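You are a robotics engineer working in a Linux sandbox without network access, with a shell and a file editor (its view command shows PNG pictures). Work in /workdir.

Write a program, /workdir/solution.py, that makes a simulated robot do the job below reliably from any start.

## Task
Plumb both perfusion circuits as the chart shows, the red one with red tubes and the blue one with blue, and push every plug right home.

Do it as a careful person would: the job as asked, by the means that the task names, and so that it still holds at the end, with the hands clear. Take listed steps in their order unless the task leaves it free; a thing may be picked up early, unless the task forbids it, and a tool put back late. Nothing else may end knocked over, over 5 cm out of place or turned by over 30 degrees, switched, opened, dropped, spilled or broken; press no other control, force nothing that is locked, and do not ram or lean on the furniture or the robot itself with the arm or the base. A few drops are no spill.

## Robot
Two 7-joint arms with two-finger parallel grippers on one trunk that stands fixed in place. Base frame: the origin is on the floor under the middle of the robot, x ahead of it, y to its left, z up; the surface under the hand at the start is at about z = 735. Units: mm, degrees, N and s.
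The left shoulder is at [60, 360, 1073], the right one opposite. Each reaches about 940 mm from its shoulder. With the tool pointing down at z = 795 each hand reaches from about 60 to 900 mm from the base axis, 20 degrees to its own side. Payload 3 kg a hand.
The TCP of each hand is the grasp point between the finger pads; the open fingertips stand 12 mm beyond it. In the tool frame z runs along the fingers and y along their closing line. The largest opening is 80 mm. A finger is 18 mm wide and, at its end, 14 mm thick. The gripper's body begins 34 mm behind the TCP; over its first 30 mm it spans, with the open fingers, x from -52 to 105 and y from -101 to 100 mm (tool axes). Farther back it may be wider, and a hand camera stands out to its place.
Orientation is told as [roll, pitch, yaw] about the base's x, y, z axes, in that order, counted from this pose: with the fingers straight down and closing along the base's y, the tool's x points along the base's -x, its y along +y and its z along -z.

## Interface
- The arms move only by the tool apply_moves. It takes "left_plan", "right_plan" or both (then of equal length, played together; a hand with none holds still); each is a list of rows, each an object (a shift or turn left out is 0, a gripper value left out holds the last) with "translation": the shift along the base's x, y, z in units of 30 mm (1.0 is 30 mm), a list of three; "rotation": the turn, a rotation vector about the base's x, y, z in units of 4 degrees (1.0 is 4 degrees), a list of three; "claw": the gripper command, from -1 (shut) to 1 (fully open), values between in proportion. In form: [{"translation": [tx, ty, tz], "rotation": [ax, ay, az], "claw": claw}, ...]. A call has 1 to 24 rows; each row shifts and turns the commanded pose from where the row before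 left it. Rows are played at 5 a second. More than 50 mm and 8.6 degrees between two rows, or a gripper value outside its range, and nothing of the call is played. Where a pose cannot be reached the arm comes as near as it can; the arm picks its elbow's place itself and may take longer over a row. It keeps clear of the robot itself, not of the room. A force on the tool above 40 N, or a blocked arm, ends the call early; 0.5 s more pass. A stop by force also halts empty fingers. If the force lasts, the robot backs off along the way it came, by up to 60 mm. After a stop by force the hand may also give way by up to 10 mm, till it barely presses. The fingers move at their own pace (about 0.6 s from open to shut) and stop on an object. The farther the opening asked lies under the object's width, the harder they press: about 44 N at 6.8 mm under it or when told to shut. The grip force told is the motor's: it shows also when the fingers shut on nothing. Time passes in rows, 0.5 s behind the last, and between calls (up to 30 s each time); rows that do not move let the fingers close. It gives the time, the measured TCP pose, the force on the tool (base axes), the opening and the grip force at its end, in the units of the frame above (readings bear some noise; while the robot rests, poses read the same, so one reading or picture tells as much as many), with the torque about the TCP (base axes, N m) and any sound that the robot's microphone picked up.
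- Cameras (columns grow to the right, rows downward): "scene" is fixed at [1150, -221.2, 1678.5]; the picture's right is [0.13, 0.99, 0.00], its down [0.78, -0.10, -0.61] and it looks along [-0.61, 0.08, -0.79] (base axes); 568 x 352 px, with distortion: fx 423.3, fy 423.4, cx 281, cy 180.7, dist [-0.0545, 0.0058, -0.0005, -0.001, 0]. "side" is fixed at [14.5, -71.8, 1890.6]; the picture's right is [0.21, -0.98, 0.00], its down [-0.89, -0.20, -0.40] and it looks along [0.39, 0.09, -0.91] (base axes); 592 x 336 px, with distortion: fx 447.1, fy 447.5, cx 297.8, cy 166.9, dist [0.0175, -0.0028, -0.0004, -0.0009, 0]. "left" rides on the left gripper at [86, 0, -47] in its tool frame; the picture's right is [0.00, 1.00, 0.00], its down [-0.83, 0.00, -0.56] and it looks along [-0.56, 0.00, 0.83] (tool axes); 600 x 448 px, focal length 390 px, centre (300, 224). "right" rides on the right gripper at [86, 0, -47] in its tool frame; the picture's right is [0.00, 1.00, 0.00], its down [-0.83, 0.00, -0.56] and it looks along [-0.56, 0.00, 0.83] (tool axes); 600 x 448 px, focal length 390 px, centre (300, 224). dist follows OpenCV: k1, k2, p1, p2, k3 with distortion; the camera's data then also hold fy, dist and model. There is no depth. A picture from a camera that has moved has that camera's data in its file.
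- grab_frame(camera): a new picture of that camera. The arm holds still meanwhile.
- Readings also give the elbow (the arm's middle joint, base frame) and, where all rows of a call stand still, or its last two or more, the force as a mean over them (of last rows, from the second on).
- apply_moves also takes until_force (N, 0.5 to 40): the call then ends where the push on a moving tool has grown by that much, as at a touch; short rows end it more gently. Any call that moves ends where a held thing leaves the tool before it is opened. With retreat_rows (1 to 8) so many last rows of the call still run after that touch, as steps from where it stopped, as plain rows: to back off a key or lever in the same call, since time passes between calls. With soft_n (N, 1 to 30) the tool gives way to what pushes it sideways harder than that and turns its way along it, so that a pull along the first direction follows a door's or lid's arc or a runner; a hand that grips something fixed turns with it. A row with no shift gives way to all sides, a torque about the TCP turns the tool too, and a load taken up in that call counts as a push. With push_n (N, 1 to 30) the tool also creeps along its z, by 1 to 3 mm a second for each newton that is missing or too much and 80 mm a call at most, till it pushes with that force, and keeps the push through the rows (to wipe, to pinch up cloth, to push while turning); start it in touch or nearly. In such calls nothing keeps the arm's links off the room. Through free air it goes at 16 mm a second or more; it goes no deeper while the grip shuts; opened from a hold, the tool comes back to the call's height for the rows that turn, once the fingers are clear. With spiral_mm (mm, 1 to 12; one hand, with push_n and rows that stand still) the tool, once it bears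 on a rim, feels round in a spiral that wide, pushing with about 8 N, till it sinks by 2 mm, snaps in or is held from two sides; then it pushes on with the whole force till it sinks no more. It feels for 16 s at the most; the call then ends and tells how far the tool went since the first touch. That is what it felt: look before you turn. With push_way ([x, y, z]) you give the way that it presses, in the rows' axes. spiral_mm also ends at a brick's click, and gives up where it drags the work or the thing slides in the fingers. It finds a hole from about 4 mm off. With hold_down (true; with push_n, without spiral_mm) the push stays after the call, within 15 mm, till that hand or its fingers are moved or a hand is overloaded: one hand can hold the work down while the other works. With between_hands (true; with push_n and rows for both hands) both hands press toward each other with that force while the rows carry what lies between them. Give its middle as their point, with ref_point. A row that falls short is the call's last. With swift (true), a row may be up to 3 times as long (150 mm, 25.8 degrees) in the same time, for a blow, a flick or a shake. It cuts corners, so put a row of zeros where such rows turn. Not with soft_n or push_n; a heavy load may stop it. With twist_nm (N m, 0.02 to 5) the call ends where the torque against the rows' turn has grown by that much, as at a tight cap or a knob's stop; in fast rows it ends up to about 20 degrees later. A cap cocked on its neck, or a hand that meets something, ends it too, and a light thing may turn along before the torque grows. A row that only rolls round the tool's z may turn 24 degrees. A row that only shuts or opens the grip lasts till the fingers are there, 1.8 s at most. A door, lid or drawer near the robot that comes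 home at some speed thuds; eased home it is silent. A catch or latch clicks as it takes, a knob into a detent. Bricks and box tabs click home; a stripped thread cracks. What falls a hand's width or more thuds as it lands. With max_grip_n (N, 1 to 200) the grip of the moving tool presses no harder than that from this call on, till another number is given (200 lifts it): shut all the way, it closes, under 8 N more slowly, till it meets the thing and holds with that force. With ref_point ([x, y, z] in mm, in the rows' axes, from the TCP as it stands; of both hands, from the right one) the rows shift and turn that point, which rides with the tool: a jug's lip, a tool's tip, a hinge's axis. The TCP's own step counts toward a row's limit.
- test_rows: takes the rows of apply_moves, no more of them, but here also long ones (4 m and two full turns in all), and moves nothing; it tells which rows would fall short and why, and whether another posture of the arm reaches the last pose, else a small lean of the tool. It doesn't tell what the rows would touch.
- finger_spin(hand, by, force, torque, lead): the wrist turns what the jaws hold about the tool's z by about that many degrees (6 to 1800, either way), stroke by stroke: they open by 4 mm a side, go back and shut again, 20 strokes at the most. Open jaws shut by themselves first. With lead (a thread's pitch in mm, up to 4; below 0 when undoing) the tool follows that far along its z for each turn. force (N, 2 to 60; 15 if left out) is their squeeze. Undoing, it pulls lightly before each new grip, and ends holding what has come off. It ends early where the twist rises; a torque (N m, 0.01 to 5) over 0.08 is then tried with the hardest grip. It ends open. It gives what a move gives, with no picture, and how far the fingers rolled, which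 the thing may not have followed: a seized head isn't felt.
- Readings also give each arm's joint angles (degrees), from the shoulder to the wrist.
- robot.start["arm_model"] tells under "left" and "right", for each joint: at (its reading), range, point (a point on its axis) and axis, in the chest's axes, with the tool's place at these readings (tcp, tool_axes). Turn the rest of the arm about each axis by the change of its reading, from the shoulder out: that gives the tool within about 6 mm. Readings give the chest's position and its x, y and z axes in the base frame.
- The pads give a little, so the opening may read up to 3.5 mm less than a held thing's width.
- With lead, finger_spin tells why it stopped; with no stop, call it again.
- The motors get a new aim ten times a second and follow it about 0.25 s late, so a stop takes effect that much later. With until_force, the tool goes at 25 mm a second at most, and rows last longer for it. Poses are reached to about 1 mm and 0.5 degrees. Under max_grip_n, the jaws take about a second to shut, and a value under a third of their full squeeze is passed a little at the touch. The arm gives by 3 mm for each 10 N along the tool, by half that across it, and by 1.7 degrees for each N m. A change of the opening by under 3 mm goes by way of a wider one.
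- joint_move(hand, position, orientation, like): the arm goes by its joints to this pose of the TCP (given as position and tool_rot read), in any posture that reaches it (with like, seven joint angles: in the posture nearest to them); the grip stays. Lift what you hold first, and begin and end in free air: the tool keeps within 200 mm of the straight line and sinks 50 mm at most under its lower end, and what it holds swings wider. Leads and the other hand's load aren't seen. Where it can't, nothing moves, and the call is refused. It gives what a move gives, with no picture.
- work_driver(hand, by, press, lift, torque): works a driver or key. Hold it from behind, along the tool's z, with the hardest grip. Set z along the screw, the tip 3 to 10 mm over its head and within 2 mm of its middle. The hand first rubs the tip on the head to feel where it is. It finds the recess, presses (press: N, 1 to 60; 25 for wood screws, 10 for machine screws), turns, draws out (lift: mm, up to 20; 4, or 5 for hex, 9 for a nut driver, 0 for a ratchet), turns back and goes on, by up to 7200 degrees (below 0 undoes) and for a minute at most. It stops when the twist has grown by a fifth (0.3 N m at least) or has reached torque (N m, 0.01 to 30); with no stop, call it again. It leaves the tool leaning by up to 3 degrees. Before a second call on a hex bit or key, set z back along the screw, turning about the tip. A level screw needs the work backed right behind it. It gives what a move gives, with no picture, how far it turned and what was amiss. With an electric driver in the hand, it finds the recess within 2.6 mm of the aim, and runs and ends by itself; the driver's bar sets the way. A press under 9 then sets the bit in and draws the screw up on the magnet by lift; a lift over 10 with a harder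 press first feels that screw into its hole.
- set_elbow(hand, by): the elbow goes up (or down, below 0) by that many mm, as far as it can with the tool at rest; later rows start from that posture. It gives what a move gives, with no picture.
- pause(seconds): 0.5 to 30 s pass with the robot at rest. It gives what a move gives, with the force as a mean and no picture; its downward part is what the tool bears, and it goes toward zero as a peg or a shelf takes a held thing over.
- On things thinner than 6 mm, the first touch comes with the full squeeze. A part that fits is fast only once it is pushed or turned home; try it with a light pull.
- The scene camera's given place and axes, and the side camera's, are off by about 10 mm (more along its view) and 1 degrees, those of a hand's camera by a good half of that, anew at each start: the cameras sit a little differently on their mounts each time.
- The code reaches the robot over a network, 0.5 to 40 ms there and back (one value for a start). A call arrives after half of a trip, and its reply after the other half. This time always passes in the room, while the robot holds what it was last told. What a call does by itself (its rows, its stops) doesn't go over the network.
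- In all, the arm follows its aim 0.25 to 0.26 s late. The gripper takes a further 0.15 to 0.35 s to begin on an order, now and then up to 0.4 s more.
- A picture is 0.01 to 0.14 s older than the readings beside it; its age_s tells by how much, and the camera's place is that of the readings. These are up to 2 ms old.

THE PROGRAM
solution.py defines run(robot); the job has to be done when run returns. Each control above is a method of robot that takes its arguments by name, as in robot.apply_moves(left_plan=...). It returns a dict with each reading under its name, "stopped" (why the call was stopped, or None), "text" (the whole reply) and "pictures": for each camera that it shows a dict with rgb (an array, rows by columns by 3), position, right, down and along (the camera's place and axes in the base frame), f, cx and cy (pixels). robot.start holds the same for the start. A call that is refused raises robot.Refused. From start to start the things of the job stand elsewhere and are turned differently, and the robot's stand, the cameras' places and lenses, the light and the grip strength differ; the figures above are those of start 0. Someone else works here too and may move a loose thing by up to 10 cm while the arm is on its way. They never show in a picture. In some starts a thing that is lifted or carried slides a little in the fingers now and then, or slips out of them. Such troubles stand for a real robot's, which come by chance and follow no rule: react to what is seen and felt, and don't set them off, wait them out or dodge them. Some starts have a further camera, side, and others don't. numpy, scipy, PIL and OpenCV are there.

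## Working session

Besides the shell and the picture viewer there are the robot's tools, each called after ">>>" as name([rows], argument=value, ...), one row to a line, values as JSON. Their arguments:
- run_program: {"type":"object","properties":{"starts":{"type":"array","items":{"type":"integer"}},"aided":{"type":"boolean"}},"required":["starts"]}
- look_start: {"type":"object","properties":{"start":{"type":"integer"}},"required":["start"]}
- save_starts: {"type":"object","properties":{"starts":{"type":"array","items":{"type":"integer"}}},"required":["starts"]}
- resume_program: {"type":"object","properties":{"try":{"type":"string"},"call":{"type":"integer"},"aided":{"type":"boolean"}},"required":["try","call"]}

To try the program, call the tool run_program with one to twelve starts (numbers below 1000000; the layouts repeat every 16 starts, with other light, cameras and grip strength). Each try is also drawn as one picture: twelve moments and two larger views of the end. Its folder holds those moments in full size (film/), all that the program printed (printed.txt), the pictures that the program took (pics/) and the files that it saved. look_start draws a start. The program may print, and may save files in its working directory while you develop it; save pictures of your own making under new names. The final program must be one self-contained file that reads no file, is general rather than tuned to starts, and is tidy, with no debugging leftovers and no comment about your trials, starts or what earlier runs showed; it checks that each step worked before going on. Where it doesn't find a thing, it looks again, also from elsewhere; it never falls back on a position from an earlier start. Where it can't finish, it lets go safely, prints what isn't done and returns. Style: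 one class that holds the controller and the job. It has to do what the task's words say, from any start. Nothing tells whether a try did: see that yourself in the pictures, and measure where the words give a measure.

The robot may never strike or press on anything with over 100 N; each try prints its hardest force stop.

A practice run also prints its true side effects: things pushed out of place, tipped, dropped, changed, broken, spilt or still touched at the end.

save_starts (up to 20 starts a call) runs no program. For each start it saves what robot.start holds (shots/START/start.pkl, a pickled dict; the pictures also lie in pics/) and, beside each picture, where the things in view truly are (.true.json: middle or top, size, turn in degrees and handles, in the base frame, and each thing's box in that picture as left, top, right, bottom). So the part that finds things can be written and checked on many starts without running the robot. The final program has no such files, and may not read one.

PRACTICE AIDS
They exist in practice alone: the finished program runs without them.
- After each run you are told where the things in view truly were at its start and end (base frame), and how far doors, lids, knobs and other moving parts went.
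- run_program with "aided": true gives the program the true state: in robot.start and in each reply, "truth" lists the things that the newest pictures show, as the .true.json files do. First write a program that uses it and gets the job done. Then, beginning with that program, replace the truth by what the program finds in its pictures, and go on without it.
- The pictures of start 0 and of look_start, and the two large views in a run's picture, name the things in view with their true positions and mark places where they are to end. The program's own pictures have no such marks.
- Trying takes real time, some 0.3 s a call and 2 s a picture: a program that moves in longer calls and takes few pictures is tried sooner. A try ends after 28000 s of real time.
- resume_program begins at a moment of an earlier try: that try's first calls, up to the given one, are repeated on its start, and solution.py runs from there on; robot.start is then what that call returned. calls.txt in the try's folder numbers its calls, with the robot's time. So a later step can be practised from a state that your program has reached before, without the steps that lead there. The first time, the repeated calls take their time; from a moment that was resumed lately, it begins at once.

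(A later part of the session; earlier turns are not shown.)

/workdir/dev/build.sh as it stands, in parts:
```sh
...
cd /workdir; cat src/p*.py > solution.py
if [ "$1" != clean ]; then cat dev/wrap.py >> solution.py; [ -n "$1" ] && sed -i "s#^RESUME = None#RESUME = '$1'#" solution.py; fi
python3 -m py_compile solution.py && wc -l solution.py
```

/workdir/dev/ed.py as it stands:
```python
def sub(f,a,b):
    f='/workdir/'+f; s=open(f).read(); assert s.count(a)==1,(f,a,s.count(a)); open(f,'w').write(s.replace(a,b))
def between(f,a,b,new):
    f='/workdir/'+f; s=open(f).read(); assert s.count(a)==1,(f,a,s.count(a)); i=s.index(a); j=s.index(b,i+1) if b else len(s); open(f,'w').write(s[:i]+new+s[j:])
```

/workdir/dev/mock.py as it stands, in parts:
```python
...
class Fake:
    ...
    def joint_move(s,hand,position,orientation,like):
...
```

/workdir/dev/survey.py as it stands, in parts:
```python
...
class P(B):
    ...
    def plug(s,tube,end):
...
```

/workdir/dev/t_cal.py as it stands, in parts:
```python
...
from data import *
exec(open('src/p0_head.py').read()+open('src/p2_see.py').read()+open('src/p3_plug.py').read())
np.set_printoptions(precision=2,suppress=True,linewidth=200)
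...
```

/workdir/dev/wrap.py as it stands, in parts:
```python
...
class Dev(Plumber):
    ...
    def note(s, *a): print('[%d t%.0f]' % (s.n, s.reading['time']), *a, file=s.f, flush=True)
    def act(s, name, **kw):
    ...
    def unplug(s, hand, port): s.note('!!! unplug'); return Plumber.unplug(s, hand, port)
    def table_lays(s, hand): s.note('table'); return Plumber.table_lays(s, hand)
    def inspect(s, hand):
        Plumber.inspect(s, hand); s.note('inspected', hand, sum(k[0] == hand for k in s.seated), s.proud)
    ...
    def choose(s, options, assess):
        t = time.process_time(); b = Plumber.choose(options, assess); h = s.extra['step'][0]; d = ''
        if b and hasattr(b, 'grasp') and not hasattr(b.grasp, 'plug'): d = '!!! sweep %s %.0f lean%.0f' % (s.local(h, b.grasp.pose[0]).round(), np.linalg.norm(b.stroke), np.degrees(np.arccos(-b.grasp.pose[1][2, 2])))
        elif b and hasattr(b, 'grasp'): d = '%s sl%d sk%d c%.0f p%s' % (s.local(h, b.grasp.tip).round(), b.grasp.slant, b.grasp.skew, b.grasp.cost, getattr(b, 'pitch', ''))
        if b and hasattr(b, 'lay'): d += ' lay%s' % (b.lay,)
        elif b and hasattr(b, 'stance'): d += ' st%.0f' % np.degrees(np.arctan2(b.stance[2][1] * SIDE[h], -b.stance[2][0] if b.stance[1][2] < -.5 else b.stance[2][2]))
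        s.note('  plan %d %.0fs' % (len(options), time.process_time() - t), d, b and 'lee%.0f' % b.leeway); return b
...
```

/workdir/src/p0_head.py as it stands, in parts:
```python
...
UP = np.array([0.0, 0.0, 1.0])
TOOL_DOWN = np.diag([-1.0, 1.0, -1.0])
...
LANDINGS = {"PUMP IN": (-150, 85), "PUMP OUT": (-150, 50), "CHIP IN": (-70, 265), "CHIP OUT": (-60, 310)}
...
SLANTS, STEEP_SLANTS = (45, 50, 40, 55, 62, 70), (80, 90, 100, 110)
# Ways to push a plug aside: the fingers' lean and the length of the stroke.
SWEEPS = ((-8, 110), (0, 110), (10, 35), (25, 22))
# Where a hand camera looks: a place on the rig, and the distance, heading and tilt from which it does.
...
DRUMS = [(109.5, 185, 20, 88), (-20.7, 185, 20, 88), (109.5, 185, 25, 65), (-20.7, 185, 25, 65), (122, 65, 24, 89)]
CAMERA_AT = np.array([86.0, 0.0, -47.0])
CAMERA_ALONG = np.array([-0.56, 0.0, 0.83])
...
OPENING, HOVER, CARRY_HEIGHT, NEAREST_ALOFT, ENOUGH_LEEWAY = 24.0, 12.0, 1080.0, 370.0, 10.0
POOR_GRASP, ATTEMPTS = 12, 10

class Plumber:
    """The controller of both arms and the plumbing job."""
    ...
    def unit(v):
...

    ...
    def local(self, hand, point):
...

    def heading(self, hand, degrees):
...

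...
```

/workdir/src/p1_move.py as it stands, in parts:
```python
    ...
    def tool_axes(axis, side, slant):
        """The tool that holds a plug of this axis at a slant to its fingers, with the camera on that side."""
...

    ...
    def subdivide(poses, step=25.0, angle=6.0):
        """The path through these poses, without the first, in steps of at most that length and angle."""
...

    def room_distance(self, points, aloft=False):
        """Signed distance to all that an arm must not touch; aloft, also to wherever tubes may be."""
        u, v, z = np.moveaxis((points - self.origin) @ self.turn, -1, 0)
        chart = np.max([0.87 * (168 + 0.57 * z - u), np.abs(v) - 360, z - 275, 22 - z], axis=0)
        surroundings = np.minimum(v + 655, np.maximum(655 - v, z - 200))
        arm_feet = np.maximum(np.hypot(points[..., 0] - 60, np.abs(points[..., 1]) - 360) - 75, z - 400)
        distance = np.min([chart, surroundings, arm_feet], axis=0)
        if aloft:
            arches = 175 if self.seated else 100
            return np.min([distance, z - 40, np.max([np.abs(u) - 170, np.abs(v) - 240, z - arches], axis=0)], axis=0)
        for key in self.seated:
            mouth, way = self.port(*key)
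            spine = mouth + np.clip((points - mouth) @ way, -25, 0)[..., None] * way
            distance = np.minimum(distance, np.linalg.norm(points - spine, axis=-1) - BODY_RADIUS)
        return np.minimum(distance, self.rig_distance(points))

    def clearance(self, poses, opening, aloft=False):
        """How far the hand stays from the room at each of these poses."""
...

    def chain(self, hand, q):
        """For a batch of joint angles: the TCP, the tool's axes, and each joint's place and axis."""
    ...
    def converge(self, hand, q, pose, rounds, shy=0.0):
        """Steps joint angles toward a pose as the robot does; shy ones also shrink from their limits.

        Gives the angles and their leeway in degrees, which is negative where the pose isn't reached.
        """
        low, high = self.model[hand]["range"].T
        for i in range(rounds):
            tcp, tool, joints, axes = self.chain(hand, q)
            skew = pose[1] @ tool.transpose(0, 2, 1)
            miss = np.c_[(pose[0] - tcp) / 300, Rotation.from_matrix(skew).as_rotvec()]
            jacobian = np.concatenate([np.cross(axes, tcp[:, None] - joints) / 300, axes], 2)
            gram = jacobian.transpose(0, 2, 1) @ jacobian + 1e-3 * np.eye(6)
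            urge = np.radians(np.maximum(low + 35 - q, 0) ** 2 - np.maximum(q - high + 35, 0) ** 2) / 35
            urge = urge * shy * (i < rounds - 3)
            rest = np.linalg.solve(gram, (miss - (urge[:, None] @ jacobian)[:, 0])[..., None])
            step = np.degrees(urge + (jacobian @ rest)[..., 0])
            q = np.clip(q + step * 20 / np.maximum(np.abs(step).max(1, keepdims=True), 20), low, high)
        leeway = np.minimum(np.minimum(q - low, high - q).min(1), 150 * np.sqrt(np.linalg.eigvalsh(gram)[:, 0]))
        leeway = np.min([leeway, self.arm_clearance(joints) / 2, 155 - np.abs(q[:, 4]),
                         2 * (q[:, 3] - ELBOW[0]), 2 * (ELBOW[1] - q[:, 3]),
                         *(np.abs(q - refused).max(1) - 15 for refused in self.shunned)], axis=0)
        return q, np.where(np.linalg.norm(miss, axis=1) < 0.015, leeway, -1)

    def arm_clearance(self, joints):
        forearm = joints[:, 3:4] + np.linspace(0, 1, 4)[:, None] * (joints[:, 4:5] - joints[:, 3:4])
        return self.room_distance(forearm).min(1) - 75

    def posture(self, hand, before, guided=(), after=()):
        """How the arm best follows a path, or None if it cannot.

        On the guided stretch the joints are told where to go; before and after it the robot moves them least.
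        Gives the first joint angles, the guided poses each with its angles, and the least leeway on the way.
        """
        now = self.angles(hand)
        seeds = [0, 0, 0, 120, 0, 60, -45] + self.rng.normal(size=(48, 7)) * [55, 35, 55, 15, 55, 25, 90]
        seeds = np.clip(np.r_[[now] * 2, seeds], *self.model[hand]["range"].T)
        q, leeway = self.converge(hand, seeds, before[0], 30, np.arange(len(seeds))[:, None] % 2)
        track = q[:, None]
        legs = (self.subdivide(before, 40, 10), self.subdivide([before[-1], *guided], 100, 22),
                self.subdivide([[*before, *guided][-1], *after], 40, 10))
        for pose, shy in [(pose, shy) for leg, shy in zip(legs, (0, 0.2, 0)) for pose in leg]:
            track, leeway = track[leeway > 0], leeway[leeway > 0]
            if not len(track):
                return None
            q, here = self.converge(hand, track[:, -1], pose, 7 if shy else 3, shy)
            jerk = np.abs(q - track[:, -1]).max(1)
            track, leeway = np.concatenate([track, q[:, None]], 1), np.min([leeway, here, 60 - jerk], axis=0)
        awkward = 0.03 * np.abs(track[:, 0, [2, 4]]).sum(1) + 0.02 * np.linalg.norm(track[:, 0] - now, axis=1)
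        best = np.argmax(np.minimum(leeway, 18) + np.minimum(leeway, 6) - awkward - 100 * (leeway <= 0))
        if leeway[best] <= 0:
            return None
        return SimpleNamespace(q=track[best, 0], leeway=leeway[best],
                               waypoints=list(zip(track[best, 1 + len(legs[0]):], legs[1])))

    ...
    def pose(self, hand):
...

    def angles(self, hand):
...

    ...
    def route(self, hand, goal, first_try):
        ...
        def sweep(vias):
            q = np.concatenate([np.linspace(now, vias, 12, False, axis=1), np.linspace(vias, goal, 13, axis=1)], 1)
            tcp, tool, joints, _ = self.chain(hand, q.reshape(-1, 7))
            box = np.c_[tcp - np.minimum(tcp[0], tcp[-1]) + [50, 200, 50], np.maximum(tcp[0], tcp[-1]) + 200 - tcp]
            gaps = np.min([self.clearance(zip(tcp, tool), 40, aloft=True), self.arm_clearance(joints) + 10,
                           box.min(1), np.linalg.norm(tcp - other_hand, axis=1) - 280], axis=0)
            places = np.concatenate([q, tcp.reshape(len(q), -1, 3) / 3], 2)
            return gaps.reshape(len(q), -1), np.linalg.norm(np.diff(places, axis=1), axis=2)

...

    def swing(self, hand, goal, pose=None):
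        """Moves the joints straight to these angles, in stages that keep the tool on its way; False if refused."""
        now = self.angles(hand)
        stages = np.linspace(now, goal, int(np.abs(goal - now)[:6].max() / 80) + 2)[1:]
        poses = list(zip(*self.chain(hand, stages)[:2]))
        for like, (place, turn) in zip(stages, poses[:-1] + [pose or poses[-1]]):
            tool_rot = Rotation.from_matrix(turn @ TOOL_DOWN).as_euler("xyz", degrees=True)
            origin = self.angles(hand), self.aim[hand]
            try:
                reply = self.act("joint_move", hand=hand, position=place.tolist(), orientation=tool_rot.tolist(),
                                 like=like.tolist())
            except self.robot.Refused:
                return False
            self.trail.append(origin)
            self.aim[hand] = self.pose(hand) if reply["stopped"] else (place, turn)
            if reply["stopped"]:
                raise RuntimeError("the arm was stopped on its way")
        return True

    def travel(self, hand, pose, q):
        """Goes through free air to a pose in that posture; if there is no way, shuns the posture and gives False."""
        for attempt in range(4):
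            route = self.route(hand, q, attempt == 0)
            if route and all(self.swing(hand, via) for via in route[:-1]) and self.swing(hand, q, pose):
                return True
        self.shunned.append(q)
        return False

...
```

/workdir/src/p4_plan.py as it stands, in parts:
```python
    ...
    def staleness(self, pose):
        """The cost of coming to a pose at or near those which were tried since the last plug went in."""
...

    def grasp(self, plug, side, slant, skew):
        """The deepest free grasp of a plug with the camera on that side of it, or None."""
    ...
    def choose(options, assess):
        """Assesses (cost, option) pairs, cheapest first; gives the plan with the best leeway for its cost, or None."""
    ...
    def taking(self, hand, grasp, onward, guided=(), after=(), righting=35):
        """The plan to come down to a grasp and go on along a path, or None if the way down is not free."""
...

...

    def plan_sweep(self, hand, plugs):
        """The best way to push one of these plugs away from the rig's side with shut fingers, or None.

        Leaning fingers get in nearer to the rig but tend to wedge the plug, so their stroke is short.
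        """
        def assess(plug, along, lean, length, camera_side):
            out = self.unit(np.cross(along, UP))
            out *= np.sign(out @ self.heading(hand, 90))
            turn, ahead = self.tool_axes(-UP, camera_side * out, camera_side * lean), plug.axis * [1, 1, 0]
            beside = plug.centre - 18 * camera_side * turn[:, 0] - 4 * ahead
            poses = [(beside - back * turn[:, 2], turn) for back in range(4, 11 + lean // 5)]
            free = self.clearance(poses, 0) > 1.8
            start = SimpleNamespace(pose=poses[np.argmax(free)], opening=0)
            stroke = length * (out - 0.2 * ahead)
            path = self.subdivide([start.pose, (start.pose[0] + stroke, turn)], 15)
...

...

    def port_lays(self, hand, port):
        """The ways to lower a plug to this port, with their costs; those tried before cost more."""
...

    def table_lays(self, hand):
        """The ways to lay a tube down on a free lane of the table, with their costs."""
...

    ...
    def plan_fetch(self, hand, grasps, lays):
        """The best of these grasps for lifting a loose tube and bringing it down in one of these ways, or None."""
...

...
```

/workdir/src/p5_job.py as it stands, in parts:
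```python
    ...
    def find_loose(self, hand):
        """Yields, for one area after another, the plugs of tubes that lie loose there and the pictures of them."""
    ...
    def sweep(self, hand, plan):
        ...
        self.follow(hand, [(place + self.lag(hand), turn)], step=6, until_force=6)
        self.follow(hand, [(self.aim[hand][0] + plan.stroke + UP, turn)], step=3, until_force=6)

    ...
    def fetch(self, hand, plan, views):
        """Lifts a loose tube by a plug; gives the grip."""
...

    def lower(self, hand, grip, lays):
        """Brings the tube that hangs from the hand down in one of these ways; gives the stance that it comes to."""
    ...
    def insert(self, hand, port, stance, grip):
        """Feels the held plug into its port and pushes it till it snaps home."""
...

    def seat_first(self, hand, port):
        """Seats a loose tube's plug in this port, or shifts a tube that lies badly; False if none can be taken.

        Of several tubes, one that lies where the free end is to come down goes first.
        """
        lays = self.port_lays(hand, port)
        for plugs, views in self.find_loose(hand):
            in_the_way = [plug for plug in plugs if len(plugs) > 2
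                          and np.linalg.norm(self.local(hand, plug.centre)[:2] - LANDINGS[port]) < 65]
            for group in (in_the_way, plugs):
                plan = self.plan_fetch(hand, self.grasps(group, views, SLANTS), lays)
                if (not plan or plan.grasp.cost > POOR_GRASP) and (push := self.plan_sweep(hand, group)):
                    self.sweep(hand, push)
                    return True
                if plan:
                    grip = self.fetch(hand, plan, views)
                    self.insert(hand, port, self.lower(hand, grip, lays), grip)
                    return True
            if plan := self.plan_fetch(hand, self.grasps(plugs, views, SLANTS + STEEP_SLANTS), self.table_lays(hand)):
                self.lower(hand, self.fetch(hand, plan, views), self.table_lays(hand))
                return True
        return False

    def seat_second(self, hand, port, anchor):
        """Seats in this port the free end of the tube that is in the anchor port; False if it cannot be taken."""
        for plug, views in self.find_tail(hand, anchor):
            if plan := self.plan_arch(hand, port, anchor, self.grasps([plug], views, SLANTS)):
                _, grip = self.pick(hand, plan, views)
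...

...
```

View /workdir/v/m.png

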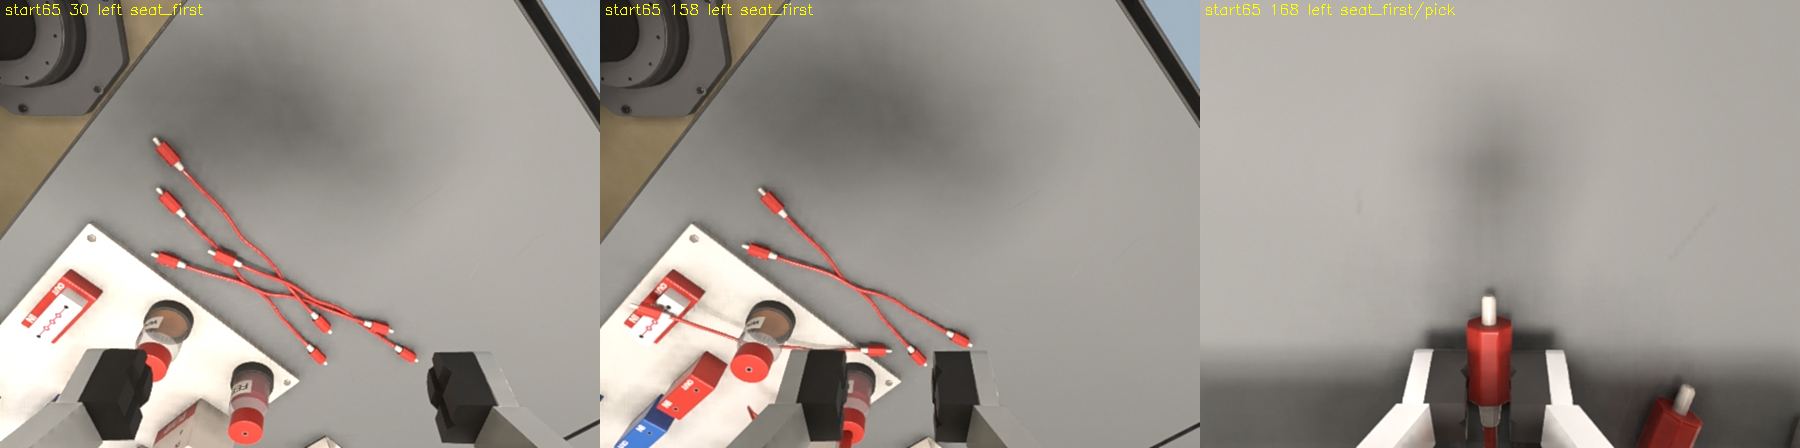

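```bash
cd /workdir; cat > dev/t_disp.py <<'E'
import sys,re,numpy as np
from collections import Counter
tot=Counter()
for f in sys.argv[1:]:
    last={}; step=None; plan={}; cur=None
    for l in open(f+'/dev.txt'):
        if '=== seat' in l: w=l.split(); h=w[4]; step=' '.join(w[5:-2]); first=True; continue
        if step and re.match(r'(PUMP|CHIP)',step):
            if '] # ' in l and first:
                first=False
                P=np.array([[float(x) for x in m.split()] for m in re.findall(r'\[([-\d ]+)\]0',l)]).reshape(-1,3)
                if h in last and plan.get(h) and len(P):
                    d=np.linalg.norm(P[:,None]-last[h][None],axis=2).min(1); p=plan[h][-1]; tot[p]+=1
                    mv=[(tuple(P[i].astype(int).tolist()),int(d[i])) for i in range(len(P)) if d[i]>25]
                    if mv: print(f[5:],h,plan[h],len(last[h]),len(P),mv); 
                last[h]=P; plan[h]=None
            if 'sweep' in l: plan[h]=None
            if m:=re.search(r'plan \d+ \d+s (\[.*\]) sl(\d+) sk\S+ c\d+ p(\d+)',l): plan[h]=(m[1].replace('.',''),int(m[3]))
print(tot)
E
python3 dev/t_disp.py runs/019* runs/021* runs/022*
```

```text
019_start44 r ('[164 335   7]', 45) 7 5 [((121, 324, 6), 25), ((-95, 298, 6), 37)]
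019_start44 l ('[-106  330    6]', 0) 3 2 [((-117, 91, 74), 173)]
019_start44 l ('[-88 249   6]', 45) 2 3 [((-139, 122, 56), 42)]
019_start44 l ('[-88 249   6]', 45) 1 2 [((-118, 90, 74), 175)]
019_start44 l ('[-88 248   6]', 45) 2 3 [((-138, 123, 24), 63)]
019_start44 l ('[-88 248   6]', 45) 3 2 [((-116, 72, 58), 26)]
019_start44 l ('[-88 249   6]', 45) 2 2 [((-117, 92, 74), 25)]
019_start44 l ('[-88 248   6]', 45) 2 2 [((-117, 71, 59), 25)]
019_start44 l ('[-88 248   6]', 45) 2 2 [((-117, 92, 74), 25)]
019_start44 r ('[130 410   6]', 25) 3 2 [((-115, 95, 43), 207)]
019_start44 r ('[-94 300   7]', 25) 2 2 [((-165, 406, 7), 127), ((125, 417, 5), 248)]
019_start54 r ('[-177  423    6]', 45) 8 6 [((-111, 515, 6), 52), ((164, 415, 6), 63)]
019_start59 l ('[-150  511    6]', 45) 4 3 [((-115, 126, 56), 195)]
021_start47 l ('[-68 471   6]', 25) 3 2 [((-9, 444, 7), 37), ((-115, 94, 74), 352)]
021_start50 l ('[-77 393   6]', 45) 4 3 [((-118, 104, 76), 286)]
021_start51 l ('[-105  325    6]', 45) 7 3 [((47, 254, 3), 33)]
021_start51 l ('[ 42 256   3]', 45) 1 2 [((-166, 421, 6), 270), ((124, 419, 5), 182)]
021_start51 r ('[-85 353   6]', 25) 3 2 [((-118, 244, 7), 60)]
021_start52 l ('[-52 334   6]', 0) 2 2 [((-116, 92, 74), 219)]
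021_start60 r ('[164 334   6]', 45) 7 5 [((-97, 298, 7), 37)]
021_start60 l ('[-105  331    7]', 0) 3 2 [((-116, 92, 74), 173)]
021_start60 r ('[129 411  10]', 25) 3 2 [((-117, 93, 43), 289)]
022_start64 l ('[ 82 392   6]', 0) 2 2 [((-117, 89, 74), 186)]
022_start65 l ('[-161  340    6]', 0) 8 6 [((175, 323, 7), 34), ((114, 245, 4), 49), ((-145, 135, 55), 126)]
022_start65 l ('[-145  132   54]', 25) 2 2 [((-160, 390, 6), 262), ((128, 421, 6), 177)]
022_start65 r ('[-70 408   6]', 0) 4 1 [((22, 423, 6), 49)]
022_start69 l ('[-140  398    6]', 45) 4 3 [((-114, 95, 74), 311)]
022_start72 l ('[-134  317    7]', 45) 4 2 [((-93, 404, 6), 46), ((179, 304, 6), 31)]
022_start73 l ('[-60 417   7]', 0) 4 5 [((204, 301, 6), 99)]
022_start73 l ('[-61 417   7]', 0) 4 5 [((-40, 406, 39), 33)]
022_start74 l ('[-104  305    7]', 0) 4 3 [((-116, 104, 61), 208)]
022_start77 l ('[195 421   6]', 25) 3 2 [((-119, 105, 63), 237)]
022_start78 l ('[-163  385    6]', 45) 7 7 [((34, 294, 8), 69), ((-29, 306, 65), 59)]
022_start78 l ('[-65 398   6]', 45) 3 2 [((-117, 103, 47), 292)]
022_start78 r ('[-80 294   6]', 45) 4 2 [((-150, 367, 7), 60), ((142, 373, 6), 56)]
Counter({45: 69, 0: 35, 25: 27})
```

```bash
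cd /workdir/dev; python3 - <<'E'
from ed import *
between('src/p1_move.py','    def room_distance(','        if aloft:','''    def outer_distance(self, points):
        """Signed distance to the chart, the wall on the right and the things on the next table to the left."""
        u, v, z = np.moveaxis((points - self.origin) @ self.turn, -1, 0)
        chart = np.max([0.87 * (168 + 0.57 * z - u), np.abs(v) - 360, z - 275, 22 - z], axis=0)
        return np.min([chart, v + 650, np.maximum(655 - v, z - 200)], axis=0)

    def room_distance(self, points, aloft=False):
        """Signed distance to all that an arm must not touch; aloft, also to wherever tubes may be."""
        u, v, z = np.moveaxis((points - self.origin) @ self.turn, -1, 0)
        arm_feet = np.maximum(np.hypot(points[..., 0] - 60, np.abs(points[..., 1]) - 360) - 75, z - 400)
        distance = np.minimum(self.outer_distance(points), arm_feet)
''')
between('src/p1_move.py','    def arm_clearance(','    def posture','''    def arm_clearance(self, joints, axes):
        """How far the forearm stays from the room, and the bulges of the links from what stands round the rig."""
        forearm = joints[:, 3:4] + np.linspace(0, 1, 4)[:, None] * (joints[:, 4:5] - joints[:, 3:4])
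        bulges = np.stack([joints[:, joint] + offset * axes[:, joint] for joint, offset in ARM_BULGES], 1)
        return np.minimum(self.room_distance(forearm).min(1) - 75, self.outer_distance(bulges).min(1) - 60)

''')
sub('src/p1_move.py','self.arm_clearance(joints) / 2','self.arm_clearance(joints, axes) / 2')
sub('src/p1_move.py','tcp, tool, joints, _ = self.chain(hand, q.reshape','tcp, tool, joints, axes = self.chain(hand, q.reshape')
sub('src/p1_move.py','self.arm_clearance(joints) + 10,','self.arm_clearance(joints, axes) - 12,')
sub('src/p0_head.py','CAMERA_AT =','''# Balls of 60 mm radius on the arm, each as a joint and an offset along its axis.
ARM_BULGES = ((2, -90), (3, -55), (3, 55), (4, -290), (4, -150), (5, -70), (5, 70))
CAMERA_AT =''')
between('src/p1_move.py','    def swing(','    def travel(','''    def joint_move(self, hand, q, pose):
        """Moves the joints straight to these angles at this pose; gives why the move was stopped, or None."""
        tool_rot = Rotation.from_matrix(pose[1] @ TOOL_DOWN).as_euler("xyz", degrees=True)
        stopped = self.act("joint_move", hand=hand, position=pose[0].tolist(), orientation=tool_rot.tolist(),
                           like=q.tolist())["stopped"]
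        self.aim[hand] = self.pose(hand) if stopped else pose
        return stopped

    def swing(self, hand, goal, pose=None):
        """Moves the joints to these angles, in stages that keep the tool on its way; False if one is refused."""
        now = self.angles(hand)
        stages = np.linspace(now, goal, int(np.abs(goal - now)[:6].max() / 80) + 2)[1:]
        poses = list(zip(*self.chain(hand, stages)[:2]))
        for stage in zip(stages, poses[:-1] + [pose or poses[-1]]):
            origin = self.angles(hand), self.aim[hand]
            try:
                stopped = self.joint_move(hand, *stage)
                if "blocked" in str(stopped):
                    self.joint_move(hand, *origin)
            except self.robot.Refused:
                return False
            self.trail.append(origin)
            if stopped:
                raise RuntimeError("the arm was stopped on its way")
        return True

''')
between('src/p5_job.py','    def seat_first(','    def seat_second','''    def seat_first(self, hand, port):
        """Seats a loose tube's plug in this port, or shifts a tube that lies badly; False if none can be taken.

        Of several tubes, one that lies where the free end is to come down goes first.
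        """
        for plugs, views in self.find_loose(hand):
            in_the_way = [plug for plug in plugs if len(plugs) > 2
                          and np.linalg.norm(self.local(hand, plug.centre)[:2] - LANDINGS[port]) < 65]
            rounds = [(in_the_way, COST_LIMITS[0]), *product([plugs], COST_LIMITS)]
            if any(self.handle_loose(hand, port, group, views, limit) for group, limit in rounds):
                return True
        return False

    def handle_loose(self, hand, port, plugs, views, limit):
        """Seats one of these plugs, else lays it elsewhere, else pushes it aside; False if each costs too much."""
        grasps = [grasp for grasp in self.grasps(plugs, views, SLANTS + STEEP_SLANTS) if grasp.cost < limit]
        to_port, to_table = self.port_lays(hand, port), self.table_lays(hand)
        if plan := self.plan_fetch(hand, [grasp for grasp in grasps if grasp.slant in SLANTS], to_port):
            grip = self.fetch(hand, plan, views)
            self.insert(hand, port, self.lower(hand, grip, to_port), grip)
        elif plan := self.plan_fetch(hand, grasps, to_table):
            self.lower(hand, self.fetch(hand, plan, views), to_table)
        elif plan := self.plan_sweep(hand, plugs, limit):
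            self.sweep(hand, plan)
        return bool(plan)

''')
sub('src/p0_head.py','POOR_GRASP, ATTEMPTS = 12, 10','COST_LIMITS, ATTEMPTS = (13, 22, 40), 10')
between('src/p4_plan.py','    def plan_sweep(','    def port_lays','''    def sweeping(self, hand, plug, along, lean, length, camera_side):
        """Where shut fingers start to push a plug outward, square to that line, and their stroke; or None."""
        out = self.unit(np.cross(along, UP))
        out *= np.sign(out @ self.heading(hand, 90))
        turn, ahead = self.tool_axes(-UP, camera_side * out, camera_side * lean), plug.axis * [1, 1, 0]
        beside = plug.centre - 18 * camera_side * turn[:, 0] - 4 * ahead
        poses = [(beside - back * turn[:, 2], turn) for back in range(4, 11 + lean // 5)]
        free = self.clearance(poses, 0) > 1.8
        start, stroke = poses[np.argmax(free)], length * (out - 0.2 * ahead)
        path = self.subdivide([start, (start[0] + stroke, turn)], 15)
        if not free.any() or self.clearance(path, 0).min() < 1:
            return None
        met = [other for other in self.in_sight if other is not plug
               and any(np.linalg.norm(other.centre - place) < 40 for place, _ in [start, *path])]
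        return SimpleNamespace(pose=start, opening=0, stroke=stroke, end=path[-1],
                               cost=2 + lean / 5 + 22 * bool(met) + 1.5 * self.staleness(start))

    def plan_sweep(self, hand, plugs, limit):
        """The best way to push one of these plugs away from the rig's side at a cost under the limit, or None."""
        edge = self.turn[:, 0]
        pushes = [self.sweeping(hand, plug, along, lean, length, camera_side) for plug in plugs
                  if 190 < self.local(hand, plug.centre)[1] < 340 and abs(plug.axis @ edge) > 0.6
                  for along, (lean, length), camera_side in product((plug.axis, edge), SWEEPS, (1, -1))]
        return self.choose([(push.cost + push.pose[0] @ edge / 50, (push,)) for push in pushes if push and push.cost < limit],
                           lambda push: self.taking(hand, push, [push.end]))

''')
sub('src/p0_head.py',"# Ways to push a plug aside: the fingers' lean and the length of the stroke.","# Ways to push a plug aside: the fingers' lean and the length of the stroke.\n# Leaning fingers get in nearer to the rig but tend to wedge the plug, so their stroke is short.")
sub('src/p5_job.py','plan.stroke','plan.grasp.stroke')
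sub('dev/wrap.py','b.stroke','b.grasp.stroke')
sub('dev/wrap.py',"    def table_lays(s, hand): s.note('table'); return Plumber.table_lays(s, hand)\n","    def lower(s, hand, grip, lays):\n        if len(lays) > 10: s.note('!!! table')\n        return Plumber.lower(s, hand, grip, lays)\n")
sub('dev/wrap.py',"        t = time.process_time(); b =","        if not options: return None\n        t = time.process_time(); b =")
E
cat t_lays.py
```

```text
exec(open('/workdir/dev/load.py').read())
for rig in((477,-164),(501,-144),(503,-58),(529,48),(627,-92)):
  for h in SIDE:
    P=offline(16); P.origin=np.array([*rig,735.]); line=''
    for link in LINKS:
        port=link[0]; line+=' | '
        for c,o in P.port_lays(h,port):
            r=P.plan_lowering(h,grip(45),[(0,o)]); line+='%3d'%(r.leeway if r else -1)
        r=P.plan_regrasp(h,port,0,P.port_lays(h,port)); line+=' u%2d'%(r.leeway if r else -1)
        P.seated|={(k,p) for k in SIDE for p in link}
    r=P.plan_lowering(h,grip(45),P.table_lays(h)); r2=P.plan_lowering(h,grip(90),P.table_lays(h))
    print(rig,h[0],line,r and (r.lay,int(r.leeway)),r2 and (r2.lay,int(r2.leeway)),flush=True)
```

```bash
cd /workdir; ls; ls dev src; wc -l src/*; cat dev/build.sh
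```

```text
__pycache__
dev
pics
runs
shots
solution.py
src
start0
v
dev:
ba0.py
base.py
build.sh
cal.pkl
data.py
ed.py
ev.py
exp1.py
exp2.py
exp3.py
exp4.py
exp_lib.py
g.py
he0.npy
ikfit.py
kin.py
load.py
mk_plugs.py
mock.py
mont.py
ortho0.py
plugs.pkl
proto.py
rig0.py
rigs.json
show.py
survey.py
t_cal.py
t_cal2.py
t_cal3.py
t_chart.py
t_disp.py
t_exit.py
t_grasp.py
t_grasp2.py
t_ik.py
t_insp.py
t_lays.py
t_near.py
t_near2.py
t_near3.py
t_near4.py
t_near5.py
t_order.py
t_plan.py
t_plate.py
t_plug.py
t_port.py
t_port2.py
t_port3.py
t_port4.py
t_port5.py
t_port6.py
t_ref.py
t_self.py
t_stat.py
t_sweep.py
t_touch.py
t_x.py
t_zoom.py
wrap.py

src:
p0_head.py
p1_move.py
p2_see.py
p3_plug.py
p4_plan.py
p5_job.py
  130 src/p0_head.py
  259 src/p1_move.py
  139 src/p2_see.py
  125 src/p3_plug.py
  255 src/p4_plan.py
  330 src/p5_job.py
 1238 total
#!/bin/bash
cd /workdir; cat src/p*.py > solution.py
if [ "$1" != clean ]; then cat dev/wrap.py >> solution.py; [ -n "$1" ] && sed -i "s#^RESUME = None#RESUME = '$1'#" solution.py; fi
python3 -m py_compile solution.py && wc -l solution.py
```

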